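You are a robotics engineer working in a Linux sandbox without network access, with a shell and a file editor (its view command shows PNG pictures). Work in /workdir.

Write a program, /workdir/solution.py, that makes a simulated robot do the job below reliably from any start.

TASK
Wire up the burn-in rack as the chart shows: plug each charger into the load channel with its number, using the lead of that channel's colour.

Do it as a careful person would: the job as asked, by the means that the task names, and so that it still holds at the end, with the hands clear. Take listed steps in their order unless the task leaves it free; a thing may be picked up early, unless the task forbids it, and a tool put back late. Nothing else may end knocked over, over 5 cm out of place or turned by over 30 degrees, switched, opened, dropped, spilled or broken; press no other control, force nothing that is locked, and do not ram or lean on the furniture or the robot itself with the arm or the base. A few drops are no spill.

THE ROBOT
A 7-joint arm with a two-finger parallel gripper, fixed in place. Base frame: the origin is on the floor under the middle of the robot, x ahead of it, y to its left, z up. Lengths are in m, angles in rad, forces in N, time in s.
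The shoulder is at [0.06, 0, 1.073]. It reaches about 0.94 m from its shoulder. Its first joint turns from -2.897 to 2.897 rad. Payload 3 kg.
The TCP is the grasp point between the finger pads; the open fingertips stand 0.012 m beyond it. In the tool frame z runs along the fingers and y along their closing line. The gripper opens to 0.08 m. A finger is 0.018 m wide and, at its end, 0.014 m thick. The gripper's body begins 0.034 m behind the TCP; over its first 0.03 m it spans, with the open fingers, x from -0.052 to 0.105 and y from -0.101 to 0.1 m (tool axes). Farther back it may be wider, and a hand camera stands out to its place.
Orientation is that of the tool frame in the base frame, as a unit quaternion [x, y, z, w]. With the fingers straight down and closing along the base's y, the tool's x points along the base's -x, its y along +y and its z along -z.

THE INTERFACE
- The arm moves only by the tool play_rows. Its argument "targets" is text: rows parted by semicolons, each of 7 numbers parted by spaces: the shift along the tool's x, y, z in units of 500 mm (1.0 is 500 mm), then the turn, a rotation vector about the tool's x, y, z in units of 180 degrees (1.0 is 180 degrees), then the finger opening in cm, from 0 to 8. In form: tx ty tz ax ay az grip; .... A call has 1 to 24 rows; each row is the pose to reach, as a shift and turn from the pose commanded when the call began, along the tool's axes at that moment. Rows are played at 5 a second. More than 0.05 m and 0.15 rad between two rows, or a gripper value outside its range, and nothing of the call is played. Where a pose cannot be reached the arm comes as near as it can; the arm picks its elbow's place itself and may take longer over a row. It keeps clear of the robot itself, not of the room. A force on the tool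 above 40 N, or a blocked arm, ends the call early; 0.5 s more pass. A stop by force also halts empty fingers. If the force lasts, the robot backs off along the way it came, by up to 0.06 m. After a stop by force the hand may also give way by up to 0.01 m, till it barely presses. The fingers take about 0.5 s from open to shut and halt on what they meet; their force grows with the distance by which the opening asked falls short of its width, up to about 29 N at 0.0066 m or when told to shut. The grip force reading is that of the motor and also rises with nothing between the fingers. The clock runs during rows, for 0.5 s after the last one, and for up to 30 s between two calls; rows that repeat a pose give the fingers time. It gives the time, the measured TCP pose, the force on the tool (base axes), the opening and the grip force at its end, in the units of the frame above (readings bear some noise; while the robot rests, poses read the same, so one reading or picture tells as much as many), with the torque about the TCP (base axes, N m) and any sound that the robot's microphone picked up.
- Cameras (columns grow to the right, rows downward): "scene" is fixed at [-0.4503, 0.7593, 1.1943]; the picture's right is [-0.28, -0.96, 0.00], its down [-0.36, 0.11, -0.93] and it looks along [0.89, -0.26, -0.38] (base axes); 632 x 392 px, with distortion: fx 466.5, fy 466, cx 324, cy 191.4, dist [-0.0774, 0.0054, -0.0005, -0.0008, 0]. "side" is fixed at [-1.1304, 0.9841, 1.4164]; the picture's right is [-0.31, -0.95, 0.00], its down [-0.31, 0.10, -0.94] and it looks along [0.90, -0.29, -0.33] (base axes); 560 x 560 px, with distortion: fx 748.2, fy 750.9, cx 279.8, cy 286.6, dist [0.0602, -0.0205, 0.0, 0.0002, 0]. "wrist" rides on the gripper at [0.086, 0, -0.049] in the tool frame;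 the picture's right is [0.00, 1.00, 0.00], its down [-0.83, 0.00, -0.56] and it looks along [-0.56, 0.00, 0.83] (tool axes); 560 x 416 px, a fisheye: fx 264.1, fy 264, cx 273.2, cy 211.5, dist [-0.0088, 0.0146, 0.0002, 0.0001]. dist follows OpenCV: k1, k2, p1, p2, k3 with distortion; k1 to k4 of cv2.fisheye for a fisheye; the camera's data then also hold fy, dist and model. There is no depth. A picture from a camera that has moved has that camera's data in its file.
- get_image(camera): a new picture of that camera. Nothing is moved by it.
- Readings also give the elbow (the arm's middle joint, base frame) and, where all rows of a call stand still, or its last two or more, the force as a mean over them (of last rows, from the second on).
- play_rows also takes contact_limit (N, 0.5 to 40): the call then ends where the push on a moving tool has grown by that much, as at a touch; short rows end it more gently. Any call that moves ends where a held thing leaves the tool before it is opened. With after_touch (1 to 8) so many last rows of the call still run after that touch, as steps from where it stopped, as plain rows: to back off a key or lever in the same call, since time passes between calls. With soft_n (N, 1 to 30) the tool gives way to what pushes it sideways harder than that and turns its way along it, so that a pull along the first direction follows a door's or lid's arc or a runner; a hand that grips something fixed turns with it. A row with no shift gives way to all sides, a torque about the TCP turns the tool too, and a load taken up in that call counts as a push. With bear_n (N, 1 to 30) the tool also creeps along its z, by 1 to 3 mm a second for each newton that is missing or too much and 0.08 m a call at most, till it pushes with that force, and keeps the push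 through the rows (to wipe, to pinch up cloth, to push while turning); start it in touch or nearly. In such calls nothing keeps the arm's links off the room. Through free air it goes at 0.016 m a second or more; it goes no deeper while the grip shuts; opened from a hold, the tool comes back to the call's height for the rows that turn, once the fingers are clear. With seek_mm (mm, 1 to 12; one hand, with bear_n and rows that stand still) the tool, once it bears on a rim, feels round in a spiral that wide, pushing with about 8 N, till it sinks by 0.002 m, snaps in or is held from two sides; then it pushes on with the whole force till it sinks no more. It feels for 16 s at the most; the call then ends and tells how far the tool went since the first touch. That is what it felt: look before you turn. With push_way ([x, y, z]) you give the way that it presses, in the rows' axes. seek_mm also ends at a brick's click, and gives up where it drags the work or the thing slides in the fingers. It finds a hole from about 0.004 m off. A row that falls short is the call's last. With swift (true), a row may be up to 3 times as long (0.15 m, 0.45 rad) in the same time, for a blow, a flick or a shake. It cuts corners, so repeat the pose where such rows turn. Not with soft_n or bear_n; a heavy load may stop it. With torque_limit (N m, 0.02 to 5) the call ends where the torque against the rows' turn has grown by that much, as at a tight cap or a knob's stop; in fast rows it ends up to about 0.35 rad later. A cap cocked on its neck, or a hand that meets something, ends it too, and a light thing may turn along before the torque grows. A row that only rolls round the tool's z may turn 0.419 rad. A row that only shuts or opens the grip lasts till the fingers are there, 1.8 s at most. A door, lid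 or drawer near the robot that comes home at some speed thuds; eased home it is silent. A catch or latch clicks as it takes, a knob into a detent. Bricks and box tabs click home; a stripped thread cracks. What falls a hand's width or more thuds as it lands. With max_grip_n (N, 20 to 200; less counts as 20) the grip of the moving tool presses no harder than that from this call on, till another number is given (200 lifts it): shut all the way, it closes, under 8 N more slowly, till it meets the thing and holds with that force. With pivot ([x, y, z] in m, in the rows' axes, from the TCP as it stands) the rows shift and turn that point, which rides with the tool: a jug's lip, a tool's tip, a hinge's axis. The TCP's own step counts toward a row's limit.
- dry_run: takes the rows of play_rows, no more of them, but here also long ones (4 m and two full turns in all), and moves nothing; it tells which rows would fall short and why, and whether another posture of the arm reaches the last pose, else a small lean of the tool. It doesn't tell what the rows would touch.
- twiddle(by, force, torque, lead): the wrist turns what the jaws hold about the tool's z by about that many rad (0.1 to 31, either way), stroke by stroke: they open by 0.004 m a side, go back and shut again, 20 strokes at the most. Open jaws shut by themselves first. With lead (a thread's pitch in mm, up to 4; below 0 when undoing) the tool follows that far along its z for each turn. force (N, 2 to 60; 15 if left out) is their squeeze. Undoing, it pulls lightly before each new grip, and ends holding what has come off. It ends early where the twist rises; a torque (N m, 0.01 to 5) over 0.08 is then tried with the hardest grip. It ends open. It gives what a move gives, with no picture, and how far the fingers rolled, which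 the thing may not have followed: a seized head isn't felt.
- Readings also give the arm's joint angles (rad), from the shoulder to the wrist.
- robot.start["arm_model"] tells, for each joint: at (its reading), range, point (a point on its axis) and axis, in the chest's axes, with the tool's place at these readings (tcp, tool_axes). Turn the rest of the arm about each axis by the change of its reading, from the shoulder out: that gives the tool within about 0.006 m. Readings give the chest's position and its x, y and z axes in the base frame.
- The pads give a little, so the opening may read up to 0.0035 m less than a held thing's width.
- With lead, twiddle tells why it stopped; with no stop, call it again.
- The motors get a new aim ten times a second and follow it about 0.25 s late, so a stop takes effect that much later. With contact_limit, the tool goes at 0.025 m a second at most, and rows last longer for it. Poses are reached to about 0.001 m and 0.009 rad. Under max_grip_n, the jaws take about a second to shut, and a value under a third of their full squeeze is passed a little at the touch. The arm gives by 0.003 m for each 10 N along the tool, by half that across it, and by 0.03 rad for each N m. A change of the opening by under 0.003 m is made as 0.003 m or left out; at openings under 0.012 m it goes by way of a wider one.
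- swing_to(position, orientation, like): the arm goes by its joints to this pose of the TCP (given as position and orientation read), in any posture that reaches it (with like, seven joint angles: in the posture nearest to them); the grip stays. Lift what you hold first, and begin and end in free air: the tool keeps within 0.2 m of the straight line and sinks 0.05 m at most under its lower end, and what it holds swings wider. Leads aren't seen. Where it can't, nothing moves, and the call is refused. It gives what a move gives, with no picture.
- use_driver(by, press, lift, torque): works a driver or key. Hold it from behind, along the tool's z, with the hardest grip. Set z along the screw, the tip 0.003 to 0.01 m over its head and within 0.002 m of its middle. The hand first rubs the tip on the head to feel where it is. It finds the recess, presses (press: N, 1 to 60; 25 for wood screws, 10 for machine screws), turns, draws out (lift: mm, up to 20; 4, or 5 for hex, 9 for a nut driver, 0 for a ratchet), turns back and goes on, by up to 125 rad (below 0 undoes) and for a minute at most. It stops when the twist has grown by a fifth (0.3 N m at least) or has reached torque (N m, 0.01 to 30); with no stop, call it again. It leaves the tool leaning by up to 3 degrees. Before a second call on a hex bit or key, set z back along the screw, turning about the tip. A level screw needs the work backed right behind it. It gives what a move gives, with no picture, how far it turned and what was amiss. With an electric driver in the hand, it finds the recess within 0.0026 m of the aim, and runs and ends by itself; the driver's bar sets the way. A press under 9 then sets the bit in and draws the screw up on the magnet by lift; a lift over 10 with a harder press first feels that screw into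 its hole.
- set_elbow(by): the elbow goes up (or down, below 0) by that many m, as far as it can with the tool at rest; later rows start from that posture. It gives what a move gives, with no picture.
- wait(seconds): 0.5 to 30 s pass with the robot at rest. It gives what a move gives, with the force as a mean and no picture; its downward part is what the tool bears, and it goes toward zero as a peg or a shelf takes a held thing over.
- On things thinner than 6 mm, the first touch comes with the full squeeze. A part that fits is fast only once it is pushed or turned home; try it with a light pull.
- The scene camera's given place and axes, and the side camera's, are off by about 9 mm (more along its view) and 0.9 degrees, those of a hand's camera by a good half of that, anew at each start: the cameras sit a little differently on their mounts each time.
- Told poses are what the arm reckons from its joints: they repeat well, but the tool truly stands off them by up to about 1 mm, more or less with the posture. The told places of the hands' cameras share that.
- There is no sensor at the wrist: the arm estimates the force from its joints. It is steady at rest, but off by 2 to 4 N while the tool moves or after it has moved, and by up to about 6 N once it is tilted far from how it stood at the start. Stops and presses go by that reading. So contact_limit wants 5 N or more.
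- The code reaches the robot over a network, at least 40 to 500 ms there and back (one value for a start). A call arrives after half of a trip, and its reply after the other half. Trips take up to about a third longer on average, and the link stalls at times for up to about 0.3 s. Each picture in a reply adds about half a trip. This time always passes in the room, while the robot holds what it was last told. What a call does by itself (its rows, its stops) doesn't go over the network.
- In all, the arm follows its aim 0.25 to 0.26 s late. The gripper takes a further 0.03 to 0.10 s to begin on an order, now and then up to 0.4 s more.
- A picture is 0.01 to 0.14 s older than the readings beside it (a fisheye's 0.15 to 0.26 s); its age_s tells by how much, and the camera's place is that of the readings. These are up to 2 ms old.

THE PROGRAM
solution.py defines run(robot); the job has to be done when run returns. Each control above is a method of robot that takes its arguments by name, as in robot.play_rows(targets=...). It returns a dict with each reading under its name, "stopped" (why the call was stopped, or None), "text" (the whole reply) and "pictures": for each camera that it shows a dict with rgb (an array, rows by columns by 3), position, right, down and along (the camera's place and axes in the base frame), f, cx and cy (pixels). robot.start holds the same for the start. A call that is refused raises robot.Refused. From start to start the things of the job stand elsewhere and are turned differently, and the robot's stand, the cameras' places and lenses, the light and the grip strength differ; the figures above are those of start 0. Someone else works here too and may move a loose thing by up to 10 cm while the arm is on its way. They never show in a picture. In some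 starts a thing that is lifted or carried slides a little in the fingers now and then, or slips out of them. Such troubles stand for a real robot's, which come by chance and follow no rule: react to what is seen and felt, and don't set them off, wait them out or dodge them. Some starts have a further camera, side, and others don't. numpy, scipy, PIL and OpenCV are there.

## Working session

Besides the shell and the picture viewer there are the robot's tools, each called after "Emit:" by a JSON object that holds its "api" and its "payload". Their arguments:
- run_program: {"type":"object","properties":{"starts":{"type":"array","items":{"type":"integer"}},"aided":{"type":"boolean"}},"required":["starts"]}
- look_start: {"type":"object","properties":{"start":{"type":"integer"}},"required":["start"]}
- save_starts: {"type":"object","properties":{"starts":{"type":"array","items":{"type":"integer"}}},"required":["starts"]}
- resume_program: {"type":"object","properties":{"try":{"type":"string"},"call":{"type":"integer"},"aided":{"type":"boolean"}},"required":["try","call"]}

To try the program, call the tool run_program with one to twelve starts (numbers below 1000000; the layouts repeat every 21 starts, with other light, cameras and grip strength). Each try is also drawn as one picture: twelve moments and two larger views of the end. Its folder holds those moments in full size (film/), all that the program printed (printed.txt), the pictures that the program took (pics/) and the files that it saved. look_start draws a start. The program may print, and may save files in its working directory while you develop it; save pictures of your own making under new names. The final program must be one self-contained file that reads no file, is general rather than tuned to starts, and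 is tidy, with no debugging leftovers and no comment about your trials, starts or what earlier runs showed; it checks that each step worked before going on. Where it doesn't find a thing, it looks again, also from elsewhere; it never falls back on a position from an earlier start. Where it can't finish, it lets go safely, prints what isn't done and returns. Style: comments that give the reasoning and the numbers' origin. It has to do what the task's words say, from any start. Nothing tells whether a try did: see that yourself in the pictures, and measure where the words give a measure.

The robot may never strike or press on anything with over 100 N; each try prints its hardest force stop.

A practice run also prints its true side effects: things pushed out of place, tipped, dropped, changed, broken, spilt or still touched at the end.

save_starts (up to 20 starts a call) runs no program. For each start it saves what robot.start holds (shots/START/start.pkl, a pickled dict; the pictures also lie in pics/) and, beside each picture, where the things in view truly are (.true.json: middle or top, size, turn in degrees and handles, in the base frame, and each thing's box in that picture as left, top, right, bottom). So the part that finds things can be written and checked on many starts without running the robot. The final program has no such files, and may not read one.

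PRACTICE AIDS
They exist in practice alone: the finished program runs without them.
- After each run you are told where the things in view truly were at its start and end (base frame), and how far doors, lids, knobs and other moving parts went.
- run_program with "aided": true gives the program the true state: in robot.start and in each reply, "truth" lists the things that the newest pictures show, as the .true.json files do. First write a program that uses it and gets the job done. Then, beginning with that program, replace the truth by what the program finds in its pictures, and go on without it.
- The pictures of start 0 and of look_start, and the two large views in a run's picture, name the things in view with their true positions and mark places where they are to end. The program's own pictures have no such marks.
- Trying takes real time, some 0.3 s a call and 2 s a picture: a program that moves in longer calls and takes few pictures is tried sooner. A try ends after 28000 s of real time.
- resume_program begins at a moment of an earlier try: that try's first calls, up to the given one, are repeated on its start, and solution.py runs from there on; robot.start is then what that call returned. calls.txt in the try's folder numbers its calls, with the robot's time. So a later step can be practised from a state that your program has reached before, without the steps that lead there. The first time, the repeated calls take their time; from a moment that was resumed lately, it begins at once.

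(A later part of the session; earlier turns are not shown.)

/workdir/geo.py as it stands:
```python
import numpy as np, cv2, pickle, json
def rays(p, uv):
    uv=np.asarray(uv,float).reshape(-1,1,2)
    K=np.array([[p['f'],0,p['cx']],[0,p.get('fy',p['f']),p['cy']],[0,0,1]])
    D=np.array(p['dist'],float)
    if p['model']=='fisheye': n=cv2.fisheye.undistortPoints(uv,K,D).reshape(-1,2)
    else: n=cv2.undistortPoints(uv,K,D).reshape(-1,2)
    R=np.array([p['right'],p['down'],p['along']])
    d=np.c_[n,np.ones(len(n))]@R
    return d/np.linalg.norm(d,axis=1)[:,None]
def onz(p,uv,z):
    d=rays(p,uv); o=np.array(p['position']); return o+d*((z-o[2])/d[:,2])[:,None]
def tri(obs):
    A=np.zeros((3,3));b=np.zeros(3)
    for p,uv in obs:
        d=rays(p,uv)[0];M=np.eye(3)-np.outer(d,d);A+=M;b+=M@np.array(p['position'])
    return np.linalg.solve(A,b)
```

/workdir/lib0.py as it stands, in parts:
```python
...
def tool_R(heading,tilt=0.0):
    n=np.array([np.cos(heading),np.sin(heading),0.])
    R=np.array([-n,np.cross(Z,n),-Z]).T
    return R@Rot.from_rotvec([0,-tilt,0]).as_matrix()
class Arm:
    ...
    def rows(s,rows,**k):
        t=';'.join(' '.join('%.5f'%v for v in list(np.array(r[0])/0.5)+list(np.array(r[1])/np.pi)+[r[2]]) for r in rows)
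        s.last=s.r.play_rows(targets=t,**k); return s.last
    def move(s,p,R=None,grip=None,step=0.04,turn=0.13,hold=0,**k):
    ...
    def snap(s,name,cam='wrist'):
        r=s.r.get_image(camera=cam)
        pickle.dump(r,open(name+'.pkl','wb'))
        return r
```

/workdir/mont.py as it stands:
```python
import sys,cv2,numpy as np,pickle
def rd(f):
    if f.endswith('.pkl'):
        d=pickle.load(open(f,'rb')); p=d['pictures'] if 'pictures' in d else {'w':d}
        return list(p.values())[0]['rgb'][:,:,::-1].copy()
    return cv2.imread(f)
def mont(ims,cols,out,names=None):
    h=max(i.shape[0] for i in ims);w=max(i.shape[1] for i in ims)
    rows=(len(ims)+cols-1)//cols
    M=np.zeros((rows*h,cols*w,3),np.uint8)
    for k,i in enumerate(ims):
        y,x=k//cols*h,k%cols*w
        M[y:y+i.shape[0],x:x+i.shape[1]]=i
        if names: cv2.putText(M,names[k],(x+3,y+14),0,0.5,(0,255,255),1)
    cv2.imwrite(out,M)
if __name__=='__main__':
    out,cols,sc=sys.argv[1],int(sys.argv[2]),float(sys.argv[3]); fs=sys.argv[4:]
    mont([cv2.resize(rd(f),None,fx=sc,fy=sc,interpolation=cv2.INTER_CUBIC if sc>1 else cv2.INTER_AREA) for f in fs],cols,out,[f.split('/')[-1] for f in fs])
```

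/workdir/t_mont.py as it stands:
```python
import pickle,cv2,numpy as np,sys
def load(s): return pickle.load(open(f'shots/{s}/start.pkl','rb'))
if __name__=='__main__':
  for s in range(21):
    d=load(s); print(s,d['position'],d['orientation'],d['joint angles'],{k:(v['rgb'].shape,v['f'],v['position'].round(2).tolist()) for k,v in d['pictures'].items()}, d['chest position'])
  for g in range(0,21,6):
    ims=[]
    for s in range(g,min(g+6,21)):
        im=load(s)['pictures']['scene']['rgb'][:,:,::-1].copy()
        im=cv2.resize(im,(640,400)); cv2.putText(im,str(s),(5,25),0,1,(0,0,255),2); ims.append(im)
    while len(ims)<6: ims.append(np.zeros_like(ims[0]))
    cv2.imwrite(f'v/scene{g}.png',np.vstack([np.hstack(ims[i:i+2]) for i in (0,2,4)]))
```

View /workdir/v/a.png

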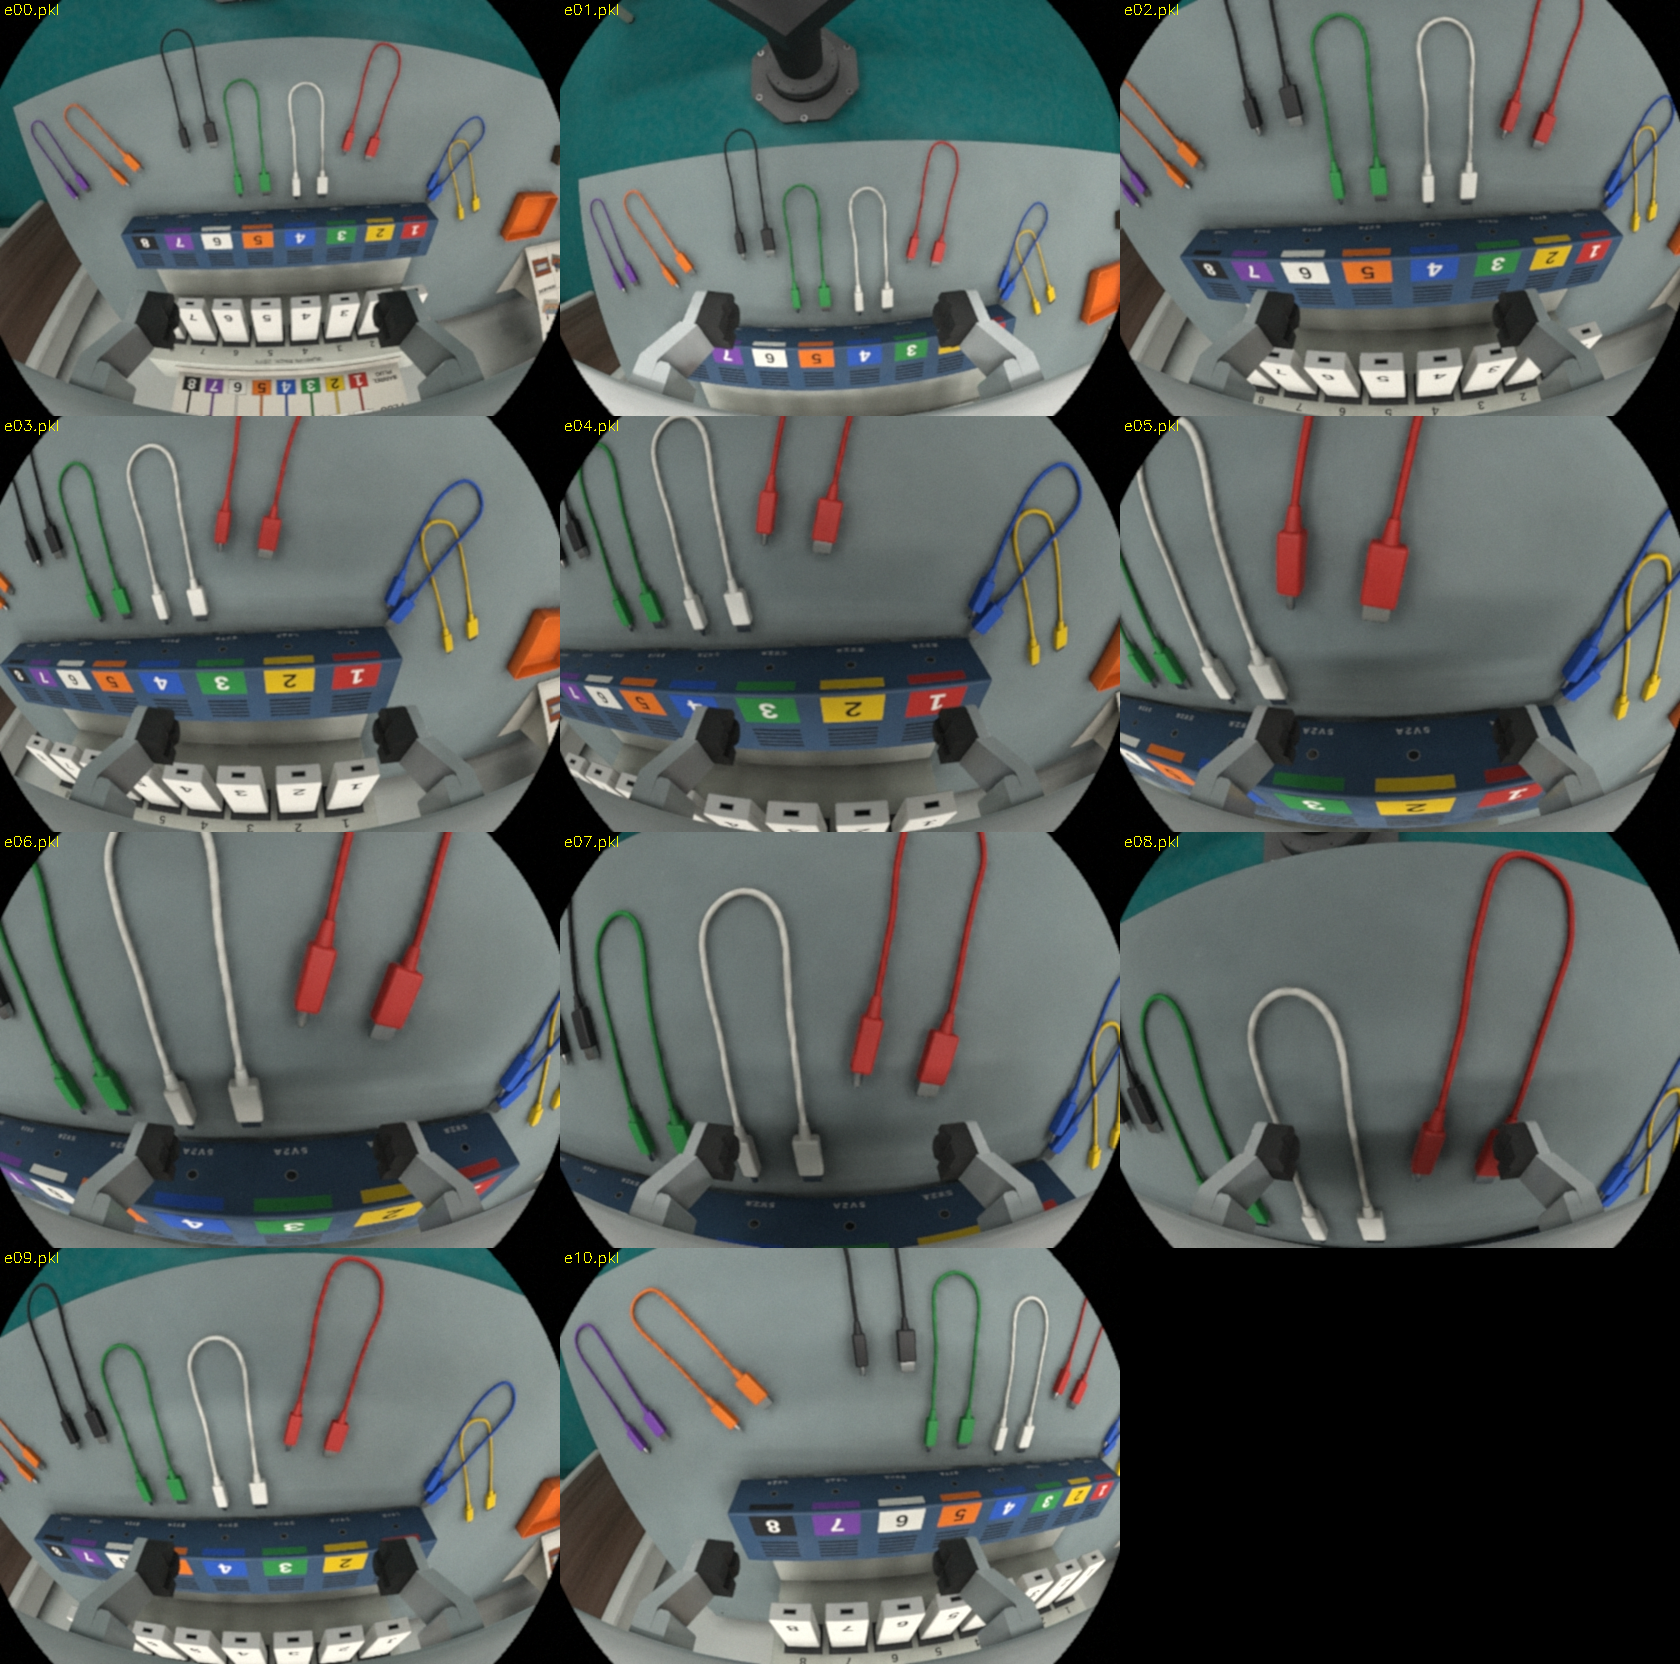

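```bash
cd /workdir; python3 -c "
from mont import *
f=lambda n,b,s: cv2.resize(rd('runs/003_start0/e%02d.pkl'%n)[b[1]:b[3],b[0]:b[2]],None,fx=s,fy=s,interpolation=cv2.INTER_CUBIC)
mont([f(5,(130,60,330,220),4),f(5,(120,256,440,416),2.5),f(2,(130,256,430,416),2.66),f(5,(400,130,560,320),3.3)],2,'v/a.png')
"
```

```text
(no output)
```

View /workdir/v/a.png

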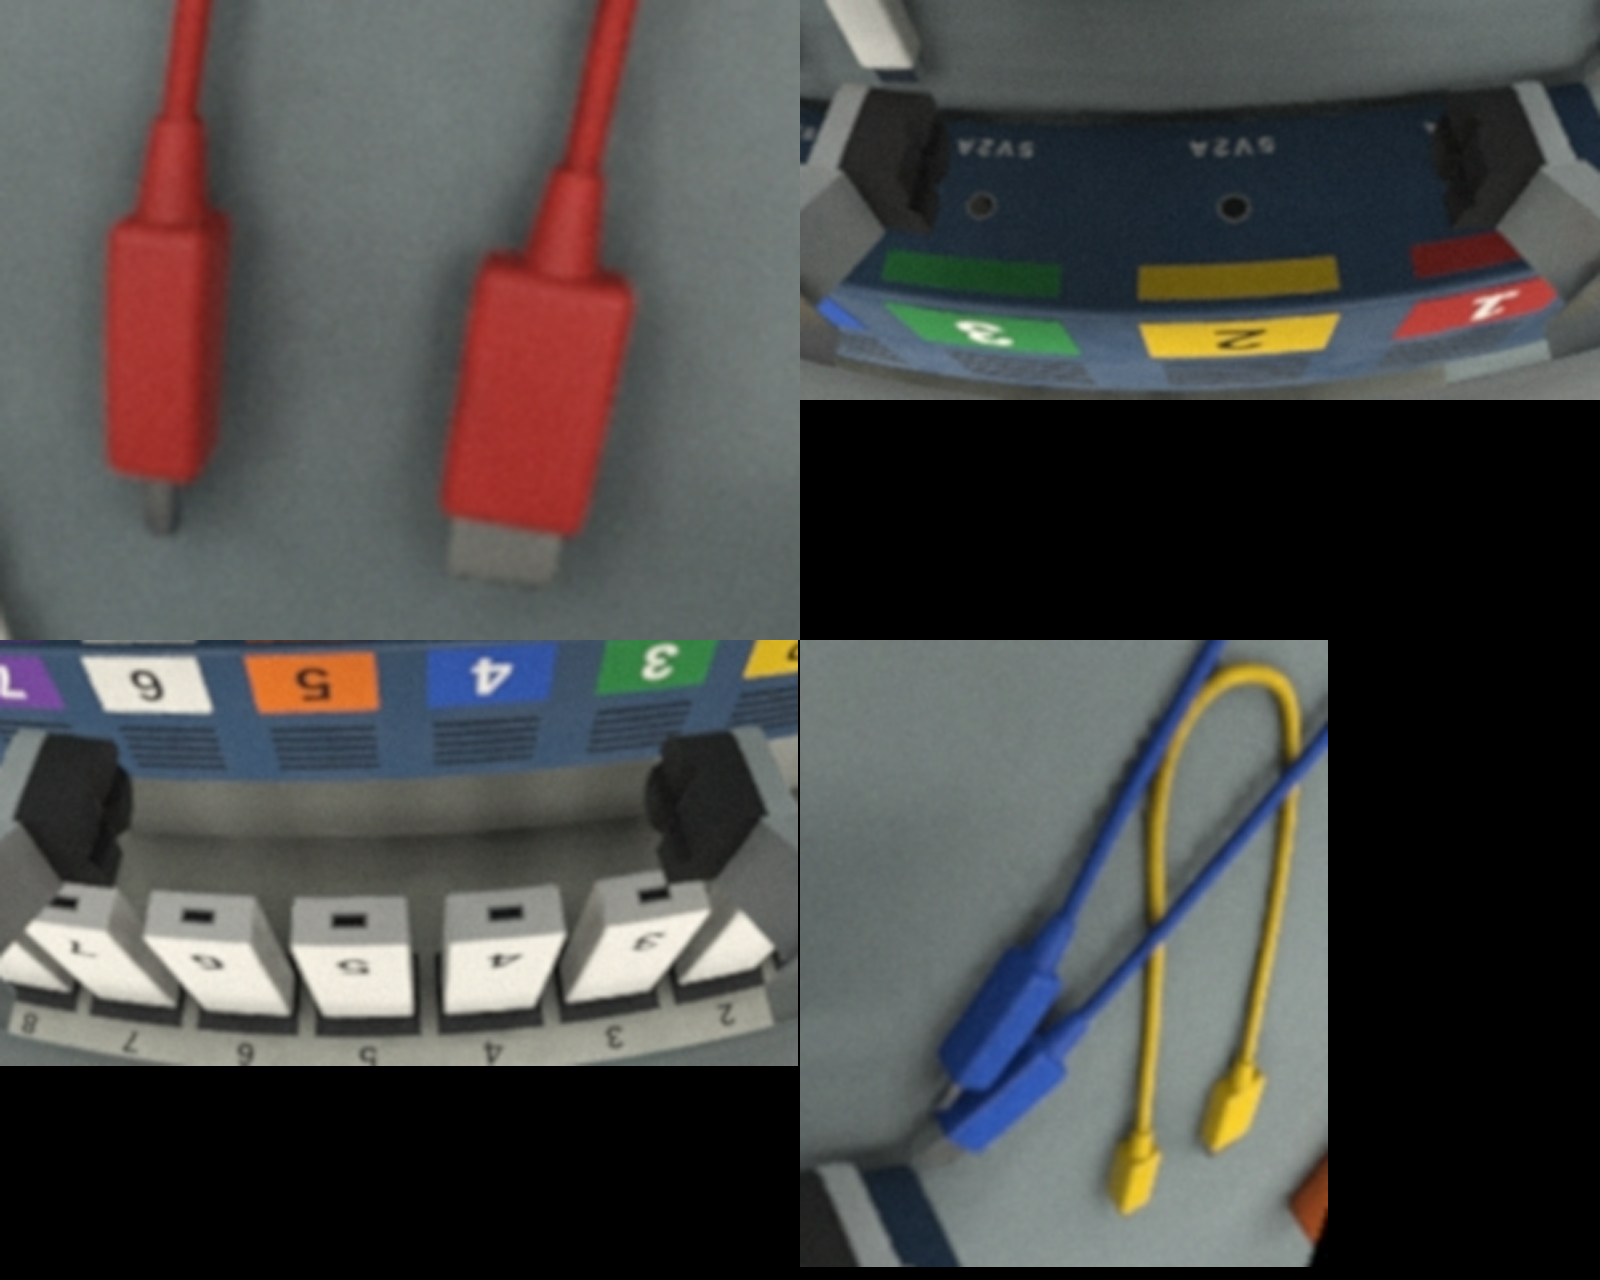

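```bash
cd /workdir; cat > t1.py <<'E'
from geo import *
from scipy.spatial.transform import Rotation as Rot
from scipy.optimize import least_squares
E=[pickle.load(open('runs/003_start0/e%02d.pkl'%i,'rb')) for i in range(11)]
P=[e['pictures']['wrist'] for e in E]
for e,p in zip(E,P):
    R=Rot.from_quat(e['orientation']).as_matrix()
    print(((p['position']-e['position'])@R).round(4),(np.array([p['right'],p['down'],p['along']])@R).round(4).tolist(),p['age_s'])
print(e['orientation'],p['position'],p['right'])
print('sock2',tri([(P[5],(293.6,338.8)),(P[4],(291,248)),(P[3],(287,231))]))
print('sock3',tri([(P[5],(192.7,338)),(P[6],(291,343)),(P[7],(290,394))]))
print('port3',tri([(P[3],(238,359)),(P[4],(231,390)),(P[9],(292,392)),(P[2],(376,352))]))
print('port2',tri([(P[3],(298,358)),(P[4],(302,390)),(P[9],(345,387))]))
print('port5',tri([(P[2],(261,361)),(P[9],(190,390)),(P[10],(397,360))]))
print('lab2',tri([(P[3],(289,266)),(P[4],(292,292)),(P[5],(296,391))]))
E
python3 t1.py
```

```text
Traceback (most recent call last):
  File "/workdir/t1.py", line 7, in <module>
    R=Rot.from_quat(e['orientation']).as_matrix()
                    ~^^^^^^^^^^^^^^^
KeyError: 'orientation'
```

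```bash
cd /workdir; python3 -c "
import pickle
e=pickle.load(open('runs/003_start0/e02.pkl','rb'))
print({k:v for k,v in e.items() if k not in('pictures','truth')}); print({k:v for k,v in e['pictures']['wrist'].items() if k!='rgb'}); print([t['name'] for t in e['truth']]if isinstance(e['truth'],list) else e['truth'])
"; sed -i '/^for e,p in zip/,+3d' t1.py; python3 t1.py
python3 -c "
from t_mont import *
from scipy.spatial.transform import Rotation as Rot
for s in range(6):
    d=load(s);p=d['pictures']['wrist'];R=Rot.from_quat(d['orientation']).as_matrix()
    print(((p['position']-d['position'])@R).round(4),(np.array([p['right'],p['down'],p['along']])@R).round(4).tolist(),p['f'],p['fy'],p['cx'],p['cy'],p['dist'])
"
```

```text
{'stopped': None, 'text': 'taken', 'taken': ''}
{'position': array([0.3052, 0.4385, 0.9691]), 'right': array([-0.6682,  0.744 ,  0.0026]), 'down': array([0.6157, 0.551 , 0.5634]), 'along': array([ 0.4177,  0.378 , -0.8262]), 'f': 264.1, 'cx': 273.2, 'cy': 211.5, 'fy': 264.0, 'dist': array([-0.0088,  0.0146,  0.0002,  0.0001]), 'model': 'fisheye', 'age_s': 0.211}
['red lead', 'red flat plug', 'red barrel plug', 'yellow lead', 'yellow flat plug', 'yellow barrel plug', 'green lead', 'green flat plug', 'green barrel plug', 'blue lead', 'blue flat plug', 'blue barrel plug', 'orange lead', 'orange flat plug', 'orange barrel plug', 'white lead']
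sock2 [0.31290008 0.66272211 0.7724474 ]
sock3 [0.35643184 0.61870486 0.77344402]
port3 [0.42714213 0.69758279 0.85193771]
port2 [0.38676768 0.74644613 0.84911761]
port5 [0.51407405 0.6087209  0.85861345]
lab2 [0.32583616 0.67556221 0.80058165]
[ 0.086   0.0005 -0.0488] [[0.0008, 1.0, -0.0011], [-0.8265, 0.0001, -0.5627], [-0.5628, 0.0013, 0.8266]] 264.1 264.0 273.2 211.5 [-0.0088  0.0146  0.0002  0.0001]
[ 0.0856 -0.0008 -0.0492] [[0.0006, 1.0, -0.0003], [-0.8276, 0.0003, -0.5612], [-0.5612, 0.0005, 0.8276]] 264.1 264.0 273.2 211.5 [-0.0088  0.0146  0.0002  0.0001]
[ 0.0857  0.0001 -0.0491] [[-0.0001, 1.0, -0.0004], [-0.8262, -0.0003, -0.5634], [-0.5634, 0.0002, 0.8262]] 264.1 264.0 273.2 211.5 [-0.0088  0.0146  0.0002  0.0001]
[ 0.0864 -0.0001 -0.049 ] [[-0.0014, 1.0, 0.0005], [-0.827, -0.0009, -0.5622], [-0.5622, -0.0011, 0.827]] 264.1 264.0 273.2 211.5 [-0.0088  0.0146  0.0002  0.0001]
[ 0.086  -0.0004 -0.0488] [[0.0, 1.0, 0.0005], [-0.8271, 0.0002, -0.5619], [-0.5619, -0.0004, 0.8271]] 264.1 264.0 273.2 211.5 [-0.0088  0.0146  0.0002  0.0001]
[ 0.0857 -0.0003 -0.0494] [[0.0006, 1.0, -0.001], [-0.827, -0.0001, -0.5621], [-0.5621, 0.0011, 0.827]] 264.1 264.0 273.2 211.5 [-0.0088  0.0146  0.0002  0.0001]
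```

```bash
cd /workdir; cat > ba0.py <<'E'
import numpy as np, cv2, pickle, sys
from scipy.spatial.transform import Rotation as Rot
from scipy.optimize import least_squares
from scipy.ndimage import map_coordinates
from mont import mont
def proj(p,m,X):
    R=np.array([p['right'],p['down'],p['along']]); 
    Y=((X-p['position'])@R.T-m[:3])@Rot.from_rotvec(m[3:6]).as_matrix()
    r=np.hypot(Y[...,0],Y[...,1]); t=np.arctan2(r,Y[...,2]); k=p['dist']; t2=t*t
    td=t*(1+t2*(k[0]+t2*(k[1]+t2*(k[2]+t2*k[3]))))/np.maximum(r,1e-9)
    return np.stack([p['cx']+p['f']*td*Y[...,0],p['cy']+p['fy']*td*Y[...,1]],-1)
names='bx by byaw rx ry ryaw pitch top lw l0 l1 sw s0 s1 sz sr rp pz pw ph'.split()
def fr(x,y,yaw,L):
    n=np.array([np.cos(yaw),np.sin(yaw),0]);u=np.array([n[1],-n[0],0])
    L=np.asarray(L);return np.array([x,y,0])+L[...,0:1]*u+L[...,1:2]*n+L[...,2:3]*np.array([0,0,1.])
def quadpts(c,n=4):
    c=np.array(c);out=[];tan=[]
    for i in range(4):
        a,b=c[i],c[(i+1)%4]
        for t in np.linspace(.2,.8,n): out.append(a+(b-a)*t);tan.append(a+(b-a)*(t+.01))
    return out,tan
def model(g):
    g=dict(zip(names,g));A=[];T=[];K=[]
    for k in range(8):
        u=(k-3.5)*g['pitch'];w=g['lw']/2
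        for kind,c in enumerate([[(u-w,g['l0'],g['top']),(u+w,g['l0'],g['top']),(u+w,g['l1'],g['top']),(u-w,g['l1'],g['top'])],
          [(u-g['sw']/2,0,g['s0']),(u+g['sw']/2,0,g['s0']),(u+g['sw']/2,0,g['s1']),(u-g['sw']/2,0,g['s1'])]]):
            a,t=quadpts(c);A+=list(fr(g['bx'],g['by'],g['byaw'],a));T+=list(fr(g['bx'],g['by'],g['byaw'],t));K+=[(kind,k)]*len(a)
        an=np.linspace(0,2*np.pi,8,endpoint=False)
        f=lambda an:np.c_[u+g['sr']*np.cos(an),0*an,g['sz']+g['sr']*np.sin(an)]
        A+=list(fr(g['bx'],g['by'],g['byaw'],f(an)));T+=list(fr(g['bx'],g['by'],g['byaw'],f(an+.01)));K+=[(2,k)]*8
        u=(k-3.5)*g['rp'];w=g['pw']/2;h=g['ph']/2
        a,t=quadpts([(u-w,0,g['pz']-h),(u+w,0,g['pz']-h),(u+w,0,g['pz']+h),(u-w,0,g['pz']+h)],3)
        A+=list(fr(g['rx'],g['ry'],g['ryaw'],a));T+=list(fr(g['rx'],g['ry'],g['ryaw'],t));K+=[(3,k)]*len(a)
    return np.array(A),np.array(T),np.array(K)
def draw(P,m,g,idx,out,sc=1.5):
    A,T,K=model(g);ims=[]
    for i in idx:
        im=cv2.resize(P[i]['rgb'][:,:,::-1],None,fx=sc,fy=sc,interpolation=cv2.INTER_CUBIC)
        for q in proj(P[i],m,A): cv2.circle(im,tuple(np.round((q+.5)*sc-.5).astype(int)),1,(255,0,255),-1)
        ims.append(im)
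    mont(ims,2,out)
if __name__=='__main__':
    P=[pickle.load(open('runs/003_start0/e%02d.pkl'%i,'rb'))['pictures']['wrist'] for i in range(11)]
    # hand-picked points first
    obs=[(5,'s',1,(293.6,338.8)),(4,'s',1,(291,248)),(3,'s',1,(287,231)),(5,'s',2,(192.7,338)),(6,'s',2,(291,343)),(7,'s',2,(290,394)),(6,'s',3,(192,343)),(7,'s',3,(194,391)),(7,'s',1,(385,389)),
      (3,'p',2,(238,359)),(4,'p',2,(231,390)),(9,'p',2,(292,392)),(2,'p',2,(376,352)),(3,'p',1,(298,358)),(4,'p',1,(302,390)),(9,'p',1,(345,387)),(2,'p',4,(261,361)),(9,'p',4,(190,390)),(10,'p',4,(397,360)),(10,'p',7,(232,364)),(10,'s',7,(213,246))]
    g0=np.array([.42,.548,.73,.49,.63,.73,.062,.80,.042,.004,.032,.04,.788,.796,.772,.0025,.062,.851,.013,.0055])
    def res(x):
        m=x[:6];o=[]
        for i,k,c,uv in obs:
            X=fr(*x[6:9],[(c-3.5)*x[14],0,x[12]]) if k=='s' else fr(*x[9:12],[(c-3.5)*x[15],0,x[13]])
            o+=list(proj(P[i],m,X)-uv)
        return np.r_[o,m[:3]/.004,m[3:]/.007]
    r=least_squares(res,np.r_[np.zeros(6),g0[:6],.772,.851,.062,.062],loss='soft_l1');print(r.x.round(4),r.fun.round(1))
    m=r.x[:6];g0[:6]=r.x[6:12];g0[14]=r.x[12];g0[17]=r.x[13];g0[6]=r.x[14];g0[16]=r.x[15]
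    pickle.dump((m,g0),open('g0.pkl','wb'))
    draw(P,m,g0,[2,4,6,10],'v/a.png')
E
python3 ba0.py
```

```text
[-0.      0.0011  0.0028  0.0079  0.0015 -0.0028  0.4228  0.5537  0.7865
  0.492   0.6329  0.7956  0.7709  0.8504  0.0622  0.0617] [ 0.6  0.5 -0.1  1.4  1.1 -0.4 -0.2  0.2  0.3 -0.1 -0.5  0.1 -0.1 -1.3
 -0.7  0.6 -0.6 -6.7 -0.  -0.6 -0.5  6.9  0.7 -0.2 -0.  -0.5  0.2 -0.7
 -0.3  6.6 -0.3  0.2  0.7  0.5  1.4 -1.2 -0.7 -8.8 -0.5  0.4  0.5  0.1
 -0.   0.3  0.7  1.1  0.2 -0.4]
```

View /workdir/v/a.png

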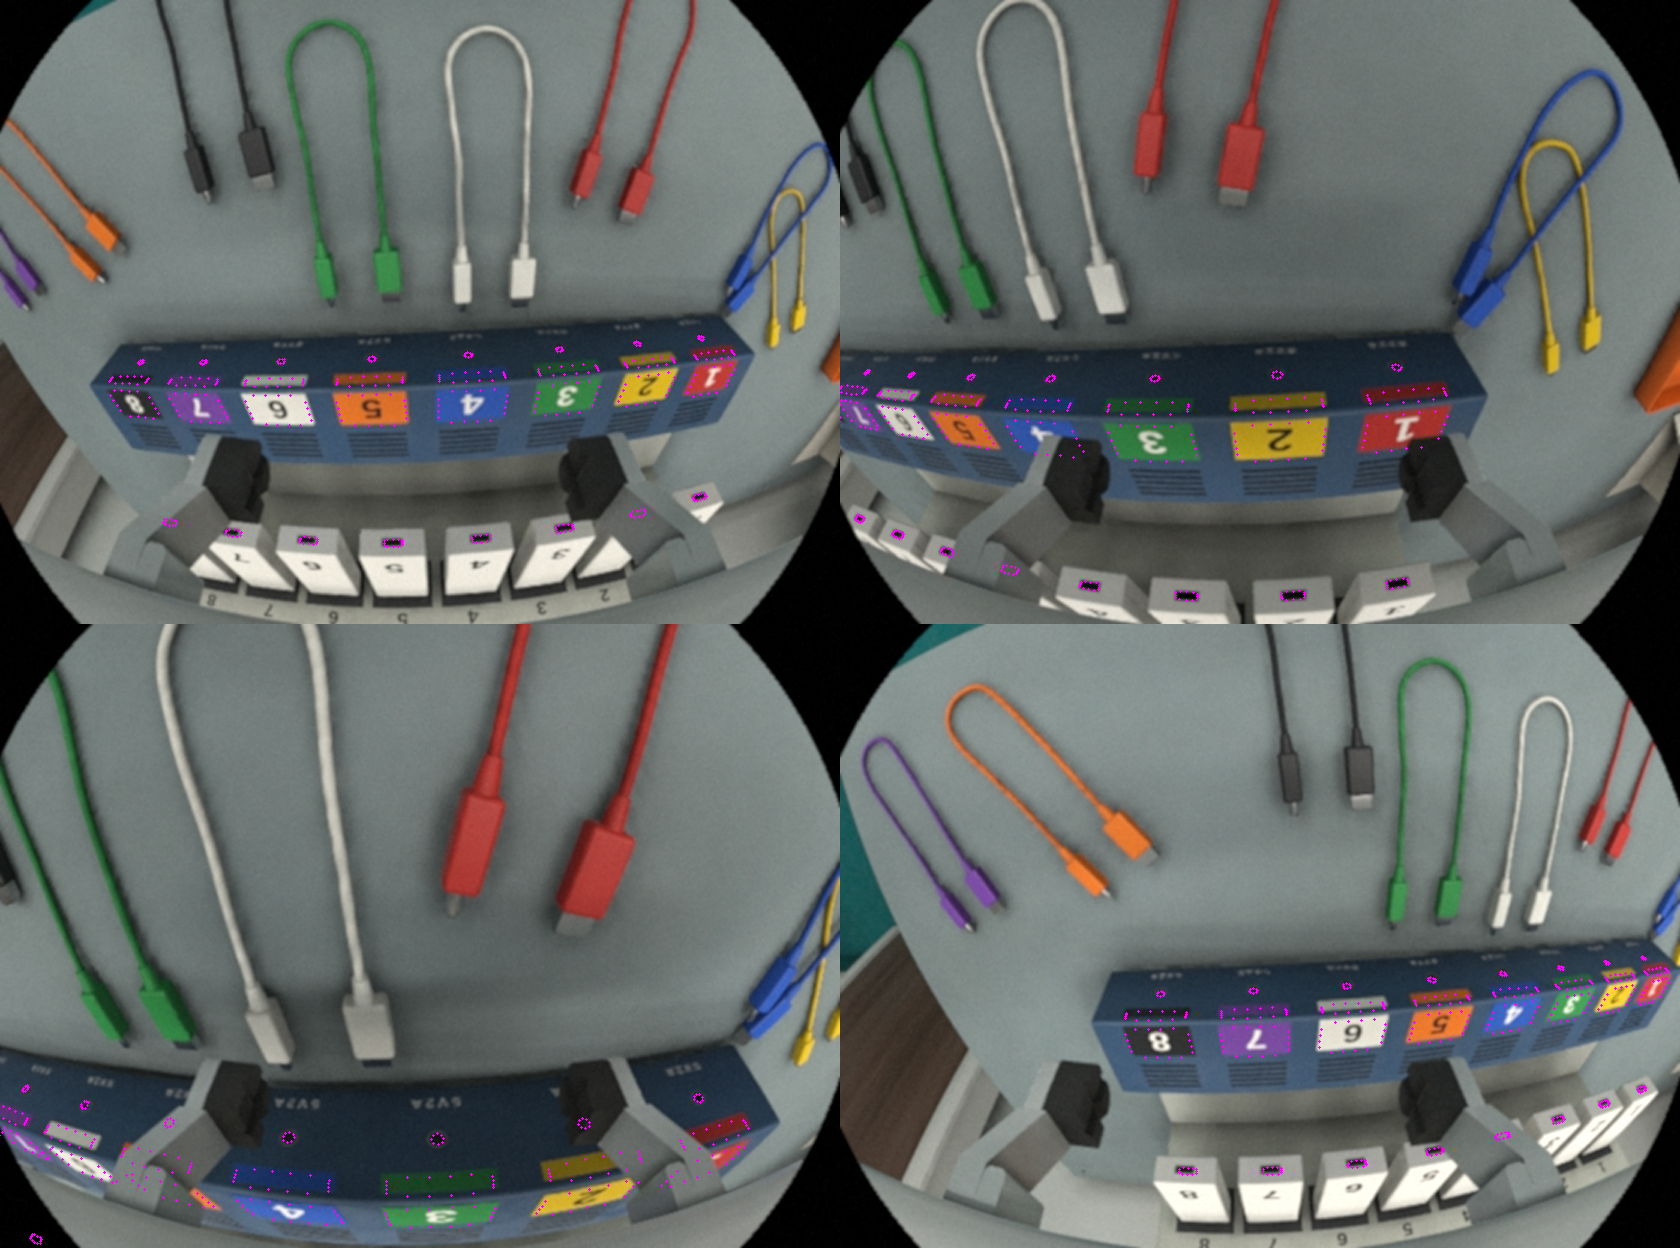

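```bash
cd /workdir; cat > ba1.py <<'E'
from ba0 import *
FING=np.zeros((416,560),np.uint8)
cv2.fillPoly(FING,[np.array([(0,335),(60,370),(85,340),(128,283),(185,283),(188,340),(170,365),(140,400),(280,412),(420,400),(385,365),(365,340),(368,283),(425,283),(470,340),(490,370),(560,335),(560,416),(0,416)])],1)
yy,xx=np.mgrid[:416,:560];FING[np.hypot(xx-273,yy-211)>275]=1
def measure(P,m,g,rng):
    A,T,K=model(g);O=[]
    for i,p in enumerate(P):
        im=cv2.GaussianBlur(p['rgb'].astype(np.float32),(0,0),.6)
        a=proj(p,m,A);t=proj(p,m,T)-a;t/=np.linalg.norm(t,axis=1)[:,None];n=np.c_[-t[:,1],t[:,0]]
        s=np.arange(-rng-.5,rng+.51,.25)
        q=a[:,None]+n[:,None]*s[None,:,None]
        v=np.stack([map_coordinates(im[...,c],[q[...,1],q[...,0]],order=1) for c in range(3)],-1)
        gr=np.linalg.norm(v[:,4:]-v[:,:-4],axis=-1);ss=s[2:-2]
        j=gr.argmax(1);ok=(a[:,0]>4)&(a[:,0]<555)&(a[:,1]>4)&(a[:,1]<411)&(j>0)&(j<len(ss)-1)&(gr.max(1)>6)
        ok[ok]&=FING[a[ok,1].astype(int),a[ok,0].astype(int)]==0
        d=np.linalg.norm(A-p['position'],axis=1)
        ok&=(d<0.3)&((K[:,0]!=2)|(d<0.16))
        w=np.clip(gr-0.7*gr.max(1)[:,None],0,None);off=(w*ss).sum(1)/(w.sum(1)+1e-9)
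        O.append((np.where(ok)[0],(a+n*off[:,None])[ok],n[ok]))
    return O
def fit(P,m,g):
  for rng in (3,2.5,2,1.5,1.5):
    O=measure(P,m,g,rng)
    def res(x):
        A,_,_=model(x[6:]);return np.concatenate([((proj(p,x[:6],A[i])-q)*n).sum(1) for p,(i,q,n) in zip(P,O)]+[x[:3]/.004,x[3:6]/.007,(x[6:]-g)/.01])
    r=least_squares(res,np.r_[m,g],loss='cauchy',f_scale=.5,x_scale='jac');m,g=r.x[:6],r.x[6:]
    print(np.median(abs(r.fun)),len(r.fun))
  print(m.round(4),dict(zip(names,g.round(4).tolist())));return m,g
if __name__=='__main__':
  P=[pickle.load(open('runs/003_start0/e%02d.pkl'%i,'rb'))['pictures']['wrist'] for i in range(11)]
  m,g=pickle.load(open('g0.pkl','rb'));g[7]=.799;g[12]=.786;g[13]=.794;g[9]=.003
  m,g=fit(P,m,g);pickle.dump((m,g),open('g1.pkl','wb'));draw(P,m,g,[4,6],'v/a.png',2)
E
time python3 ba1.py
```

```text
0.17877482690027788 895
0.17263539185685586 971
0.1753285679206507 964
0.17268584566629247 994
0.17364543672419822 999
[-0.0006  0.0013  0.003   0.0024  0.0001  0.0026] {'bx': 0.4243, 'by': 0.5533, 'byaw': 0.7858, 'rx': 0.495, 'ry': 0.6321, 'ryaw': 0.7856, 'pitch': 0.0621, 'top': 0.7998, 'lw': 0.0445, 'l0': 0.0026, 'l1': 0.0326, 'sw': 0.0446, 's0': 0.786, 's1': 0.795, 'sz': 0.7709, 'sr': 0.0025, 'rp': 0.0621, 'pz': 0.8511, 'pw': 0.0134, 'ph': 0.0054}
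real	0m2.:00s
user	0m5.146s
sys	0m0.099s
```

```bash
cd /workdir; cat > t2.py <<'E'
from ba0 import *
P=[pickle.load(open('runs/003_start0/e%02d.pkl'%i,'rb'))['pictures']['wrist'] for i in range(11)]
m,g=pickle.load(open('g1.pkl','rb'))
def ortho(p,c,yaw,z,hw=.04,hh=.04,res=.0001):
    u,v=np.meshgrid(np.arange(-hw,hw,res),np.arange(hh,-hh,-res))
    X=fr(c[0],c[1],yaw,np.stack([u,v,0*u+z],-1));q=proj(p,m,X).astype(np.float32)
    im=cv2.remap(p['rgb'][:,:,::-1],q[...,0],q[...,1],cv2.INTER_CUBIC)
    for k in range(0,im.shape[0],100): im[k,::4]=255
    for k in range(0,im.shape[1],100): im[::4,k]=255
    return im
mont([ortho(P[6],(.2605,.565),np.radians(31),.749),ortho(P[6],(.2605,.565),np.radians(31),.745)],2,'v/a.png')
E
python3 t2.py
```

```text
(no output)
```

View /workdir/v/a.png

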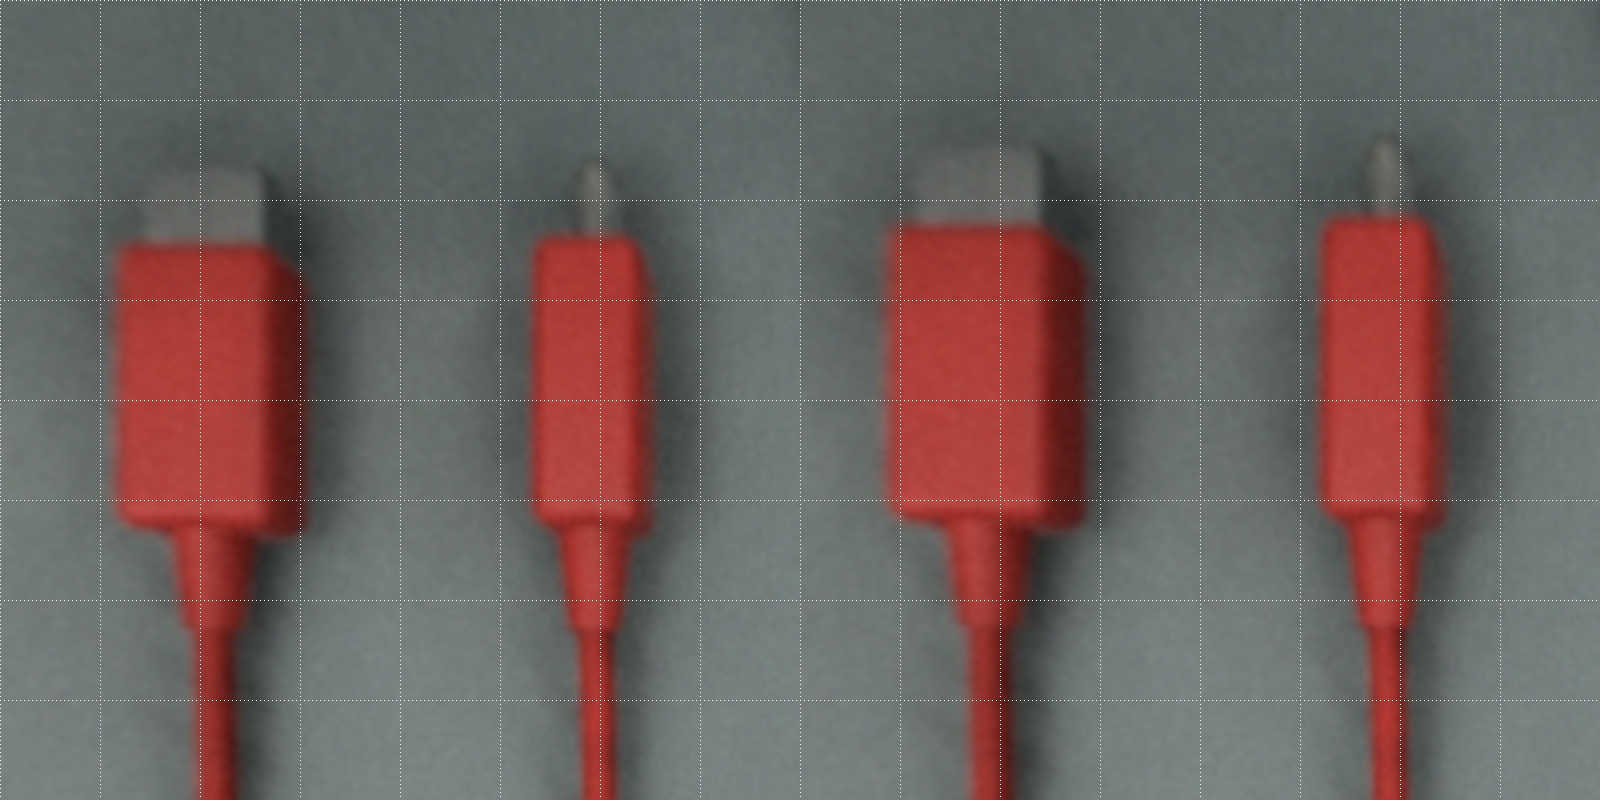

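```bash
cd /workdir; cat >> lib0.py <<'E'
BANK=(0.4243,0.5533,0.7858); RACK=(0.495,0.6321,0.7856)
def fr(F,L):
    x,y,yaw=F
    n=np.array([np.cos(yaw),np.sin(yaw),0]);u=np.array([n[1],-n[0],0])
    return np.array([x,y,0])+L[0]*u+L[1]*n+L[2]*Z
def inv(F,X):
    x,y,yaw=F
    n=np.array([np.cos(yaw),np.sin(yaw),0]);u=np.array([n[1],-n[0],0]);d=np.array(X)-[x,y,0]
    return np.array([d@u,d@n,d[2]])
def say(a,tag,F=BANK):
    r=a.last; f=np.array(r.get('mean force',r['wrist_force']))
    print(tag,'t',r['time'],'pos',(inv(F,a.p)*1000).round(1),'F',inv((0,0,F[2]),f).round(1),'T',inv((0,0,F[2]),r['ft_torque']).round(2),'w',r['grip_width'],r['finger_force'],'stop',r['stopped'],'|',[l for l in r['text'].split('\n') if l.split(':')[0] not in ('time','position','orientation','wrist_force','mean force','ft_torque','grip_width','finger_force','joint angles','elbow','chest position','chest axes',"joints allow a turn about the tool's z of")])
def thing(r,name):
    return [t for t in r['truth'] if t['name']==name][0]
def pick(a,t,w=2.8,back=0.0,z=0.7535):
    h=np.radians(t['yaw']+90); d=np.array([np.cos(h),np.sin(h),0]); c=np.array(t['centre'])+d*(0.002-back); c[2]=z
    a.move(c+Z*0.08,tool_R(h),grip=w); a.move(c+Z*0.01,tool_R(h),hold=1); a.move(c,tool_R(h),hold=1); say(a,'down')
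    a.move(c,grip=0,hold=3); say(a,'shut'); return c,h
E
cat lib0.py > solution.py; cat >> solution.py <<'E'
def run(robot):
    a=Arm(robot)
    c,h=pick(a,thing(robot.start,'red flat plug'))
    a.snap('a0')
    a.move(c+Z*0.12,hold=2); say(a,'up'); a.snap('a1'); a.snap('s1','scene')
    R=tool_R(RACK[2]); k=0; u=(k-3.5)*0.062
    a.move(fr(RACK,(u,-0.07,0.8511+0.009)),R,hold=2); say(a,'near',RACK); a.snap('a2')
    a.move(fr(RACK,(u,-0.027,0.8511+0.009)),R,hold=2); say(a,'near',RACK)
    a.move(fr(RACK,(u,-0.027,0.8511+0.009)),R,hold=2); say(a,'near',RACK); r=a.snap('a3'); print(thing(r,'red flat plug'),inv(RACK,thing(r,'red flat plug')['centre']))
    for i in range(9):
        a.rows([(np.array([-0.002,0,0]),np.zeros(3),0)]*3); say(a,'push',RACK)
    r=a.snap('a4'); print(thing(r,'red flat plug'),inv(RACK,thing(r,'red flat plug')['centre']))
    a.move(a.p,grip=2.8,hold=3); say(a,'open',RACK);r=a.snap('a5'); print(thing(r,'red flat plug'),inv(RACK,thing(r,'red flat plug')['centre']))
    a.move(a.p+Z*0.06,hold=2); r=a.snap('a6')
    a.move(fr(BANK,(u,-0.08,0.93)),hold=2); r=a.snap('a7');a.snap('s2','scene');a.snap('s3','side')
    print(thing(r,'red flat plug'),inv(RACK,thing(r,'red flat plug')['centre']),thing(r,'red barrel plug'))
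E
```

```text
(no output)
```

Emit:
{"api": "run_program", "payload": {"starts": [0], "aided": true}}

```text
start 0: the program ran to its end; ended at 40 s after 31 calls; force stops 0; side effects: none; picture: runs/004_start0/film.png
truly, at the start (base frame, m): red lead middle [0.182, 0.518, 0.742]; red flat plug middle [0.25, 0.582, 0.745], turned -59.0 degrees; red barrel plug middle [0.271, 0.548, 0.745], turned -59.0 degrees; yellow lead middle [0.147, 0.742, 0.742]; yellow flat plug middle [0.154, 0.835, 0.745], turned -17.0 degrees; yellow barrel plug middle [0.192, 0.824, 0.745], turned -17.0 degrees; green lead middle [0.352, 0.425, 0.742]; green flat plug middle [0.401, 0.505, 0.745], turned -44.0 degrees; green barrel plug middle [0.43, 0.477, 0.745], turned -44.0 degrees; blue lead middle [0.124, 0.698, 0.744]; blue flat plug middle [0.214, 0.735, 0.745], turned -77.0 degrees; blue barrel plug middle [0.207, 0.71, 0.745], turned -62.0 degrees; orange lead middle [0.516, 0.226, 0.742]; orange flat plug middle [0.511, 0.32, 0.745], turned -10.0 degrees; orange barrel plug middle [0.551, 0.313, 0.745], turned -10.0 degrees; white lead middle [0.297, 0.492, 0.742]
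truly, at the end (base frame, m): red lead middle [0.248, 0.682, 0.779]; red flat plug middle [0.33, 0.777, 0.803], turned -46.0 degrees; red barrel plug middle [0.286, 0.564, 0.746], turned -158.0 degrees; yellow lead middle [0.147, 0.742, 0.742]; yellow flat plug middle [0.154, 0.835, 0.745], turned -17.0 degrees; yellow barrel plug middle [0.192, 0.824, 0.745], turned -17.0 degrees; green lead middle [0.352, 0.425, 0.742]; green flat plug middle [0.401, 0.505, 0.745], turned -44.0 degrees; green barrel plug middle [0.43, 0.477, 0.745], turned -44.0 degrees; blue lead middle [0.124, 0.698, 0.744]; blue flat plug middle [0.214, 0.735, 0.745], turned -77.0 degrees; blue barrel plug middle [0.207, 0.71, 0.745], turned -62.0 degrees; orange lead middle [0.516, 0.226, 0.742]; orange flat plug middle [0.511, 0.32, 0.745], turned -10.0 degrees; orange barrel plug middle [0.551, 0.313, 0.745], turned -10.0 degrees; white lead middle [0.297, 0.492, 0.742]
: row 1 (row 1: the arm is stretched; short by 0.005 m and 0.0 rad)']
{'name': 'red flat plug', 'centre': [0.32, 0.763, 0.852], 'size': [0.016, 0.009, 0.048], 'yaw': -45.0, 'tilt': 90, 'foot_top_z': [0.847, 0.857]} [-0.21631025 -0.03113975  0.852     ]
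push t 19.6 pos [-215.4  -27.8  861.2] F [-0.9  0.3 -0.9] T [ 0.16 -0.02  0.02] w 0.0151 29.4 stop None | []
push t 20.6 pos [-215.5  -27.9  861.2] F [-0.9  0.4 -1.1] T [ 0.16 -0.02  0.02] w 0.0151 29.1 stop None | ['out of reach, approached as far as the arm can: row 1 (row 1: the arm is stretched; short by 0.003 m and 0.0 rad)']
push t 22.2 pos [-214.8  -28.   860.8] F [-1.1  1.6 -0.6] T [-0.19  0.04 -0.11] w 0.0151 29.6 stop None | []
push t 23.3 pos [-214.9  -27.9  860.9] F [-1.2  2.1 -0.7] T [-0.19  0.04 -0.1 ] w 0.0151 29.0 stop None | ['out of reach, approached as far as the arm can: row 1 (row 1: the arm is stretched; short by 0.004 m and 0.0 rad)']
push t 24.9 pos [-214.3  -27.1  860.5] F [-1.6  1.1 -0.2] T [-0.08 -0.09  0.1 ] w 0.0151 28.9 stop None | []
push t 26.0 pos [-214.1  -27.1  860.5] F [-1.5  1.1  0. ] T [-0.08 -0.09  0.1 ] w 0.0151 28.6 stop None | ['out of reach, approached as far as the arm can: row 1 (row 1: the arm is stretched; short by 0.003 m and 0.0 rad)']
push t 27.8 pos [-213.1  -27.   860.7] F [-1.8  0.6 -0.1] T [-0.03 -0.08  0.  ] w 0.0151 29.1 stop None | []
push t 28.9 pos [-213.1  -27.   860.7] F [-1.7  0.7 -0.1] T [-0.04 -0.1   0.  ] w 0.0151 28.8 stop None | ['out of reach, approached as far as the arm can: row 1 (row 1: the arm is stretched; short by 0.004 m and 0.0 rad)']
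push t 30.7 pos [-212.2  -26.8  860.8] F [-1.7  0.1 -0.1] T [-0.07 -0.2   0.01] w 0.0151 28.7 stop None | []
{'name': 'red flat plug', 'centre': [0.325, 0.762, 0.852], 'size': [0.016, 0.009, 0.048], 'yaw': -45.0, 'tilt': 90, 'foot_top_z': [0.847, 0.857]} [-0.21206704 -0.02831218  0.852     ]
open t 33.0 pos [-212.2  -26.8  860.8] F [-1.7  0.2  0. ] T [-0.08 -0.2   0.01] w 0.0281 0.0 stop None | []
{'name': 'red flat plug', 'centre': [0.33, 0.777, 0.802], 'size': [0.016, 0.009, 0.048], 'yaw': -46.0, 'tilt': 80, 'foot_top_z': [0.794, 0.811]} [-0.21913526 -0.01416862  0.802     ]
{'name': 'red flat plug', 'centre': [0.33, 0.777, 0.803], 'size': [0.016, 0.009, 0.048], 'yaw': -46.0, 'tilt': 81, 'foot_top_z': [0.794, 0.811]} [-0.21913526 -0.01416862  0.803     ] {'name': 'red barrel plug', 'centre': [0.286, 0.564, 0.746], 'size': [0.011, 0.011, 0.048], 'yaw': -158.0, 'tilt': 89, 'foot_top_z': [0.74, 0.752]}
```

```bash
cd /workdir; R=runs/004_start0; head -7 $R/printed.txt | cut -c1-250; python3 mont.py v/a.png 3 1 $R/a[0-3].pkl $R/a7.pkl $R/s1.pkl $R/s2.pkl $R/film/0[68]*.png
```

```text
down t 6.2 pos [-142.8 -100.8  753.5] F [-0.4  1.  -0.8] T [-0.01  0.13 -0.02] w 0.0284 0.0 stop None | []
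shut t 8.1 pos [-142.9 -100.9  753.5] F [-0.3  1.4 -0.9] T [-0.04  0.07 -0.08] w 0.0151 29.3 stop None | []
up t 10.7 pos [-142.9 -100.8  873.2] F [-1.3  0.1 -0.5] T [-0.05 -0.06 -0.05] w 0.0151 28.8 stop None | []
near t 13.8 pos [-217.4  -69.8  860. ] F [-1.2  1.1 -1.2] T [ 0.04 -0.19 -0.04] w 0.0151 29.3 stop None | []
near t 16.3 pos [-215.8  -29.2  860.8] F [-0.6  0.1 -0.8] T [ 0.16 -0.16  0.01] w 0.0151 29.1 stop None | []
near t 17.4 pos [-215.9  -29.2  860.9] F [-1.  -0.1 -0.5] T [ 0.16 -0.16  0.02] w 0.0151 28.8 stop None | ['out of reach, approached as far as the arm can: row 1 (row 1: the arm is stretched; short by 0.005 m and 0.0 rad)']
{'name': 'red flat plug', 'centre': [0.32, 0.763, 0.852], 'size': [0.016, 0.009, 0.048], 'yaw': -45.0, 'tilt': 90, 'foot_top_z': [0.847, 0.857]} [-0.21631025 -0.03113975  0.852     ]
```

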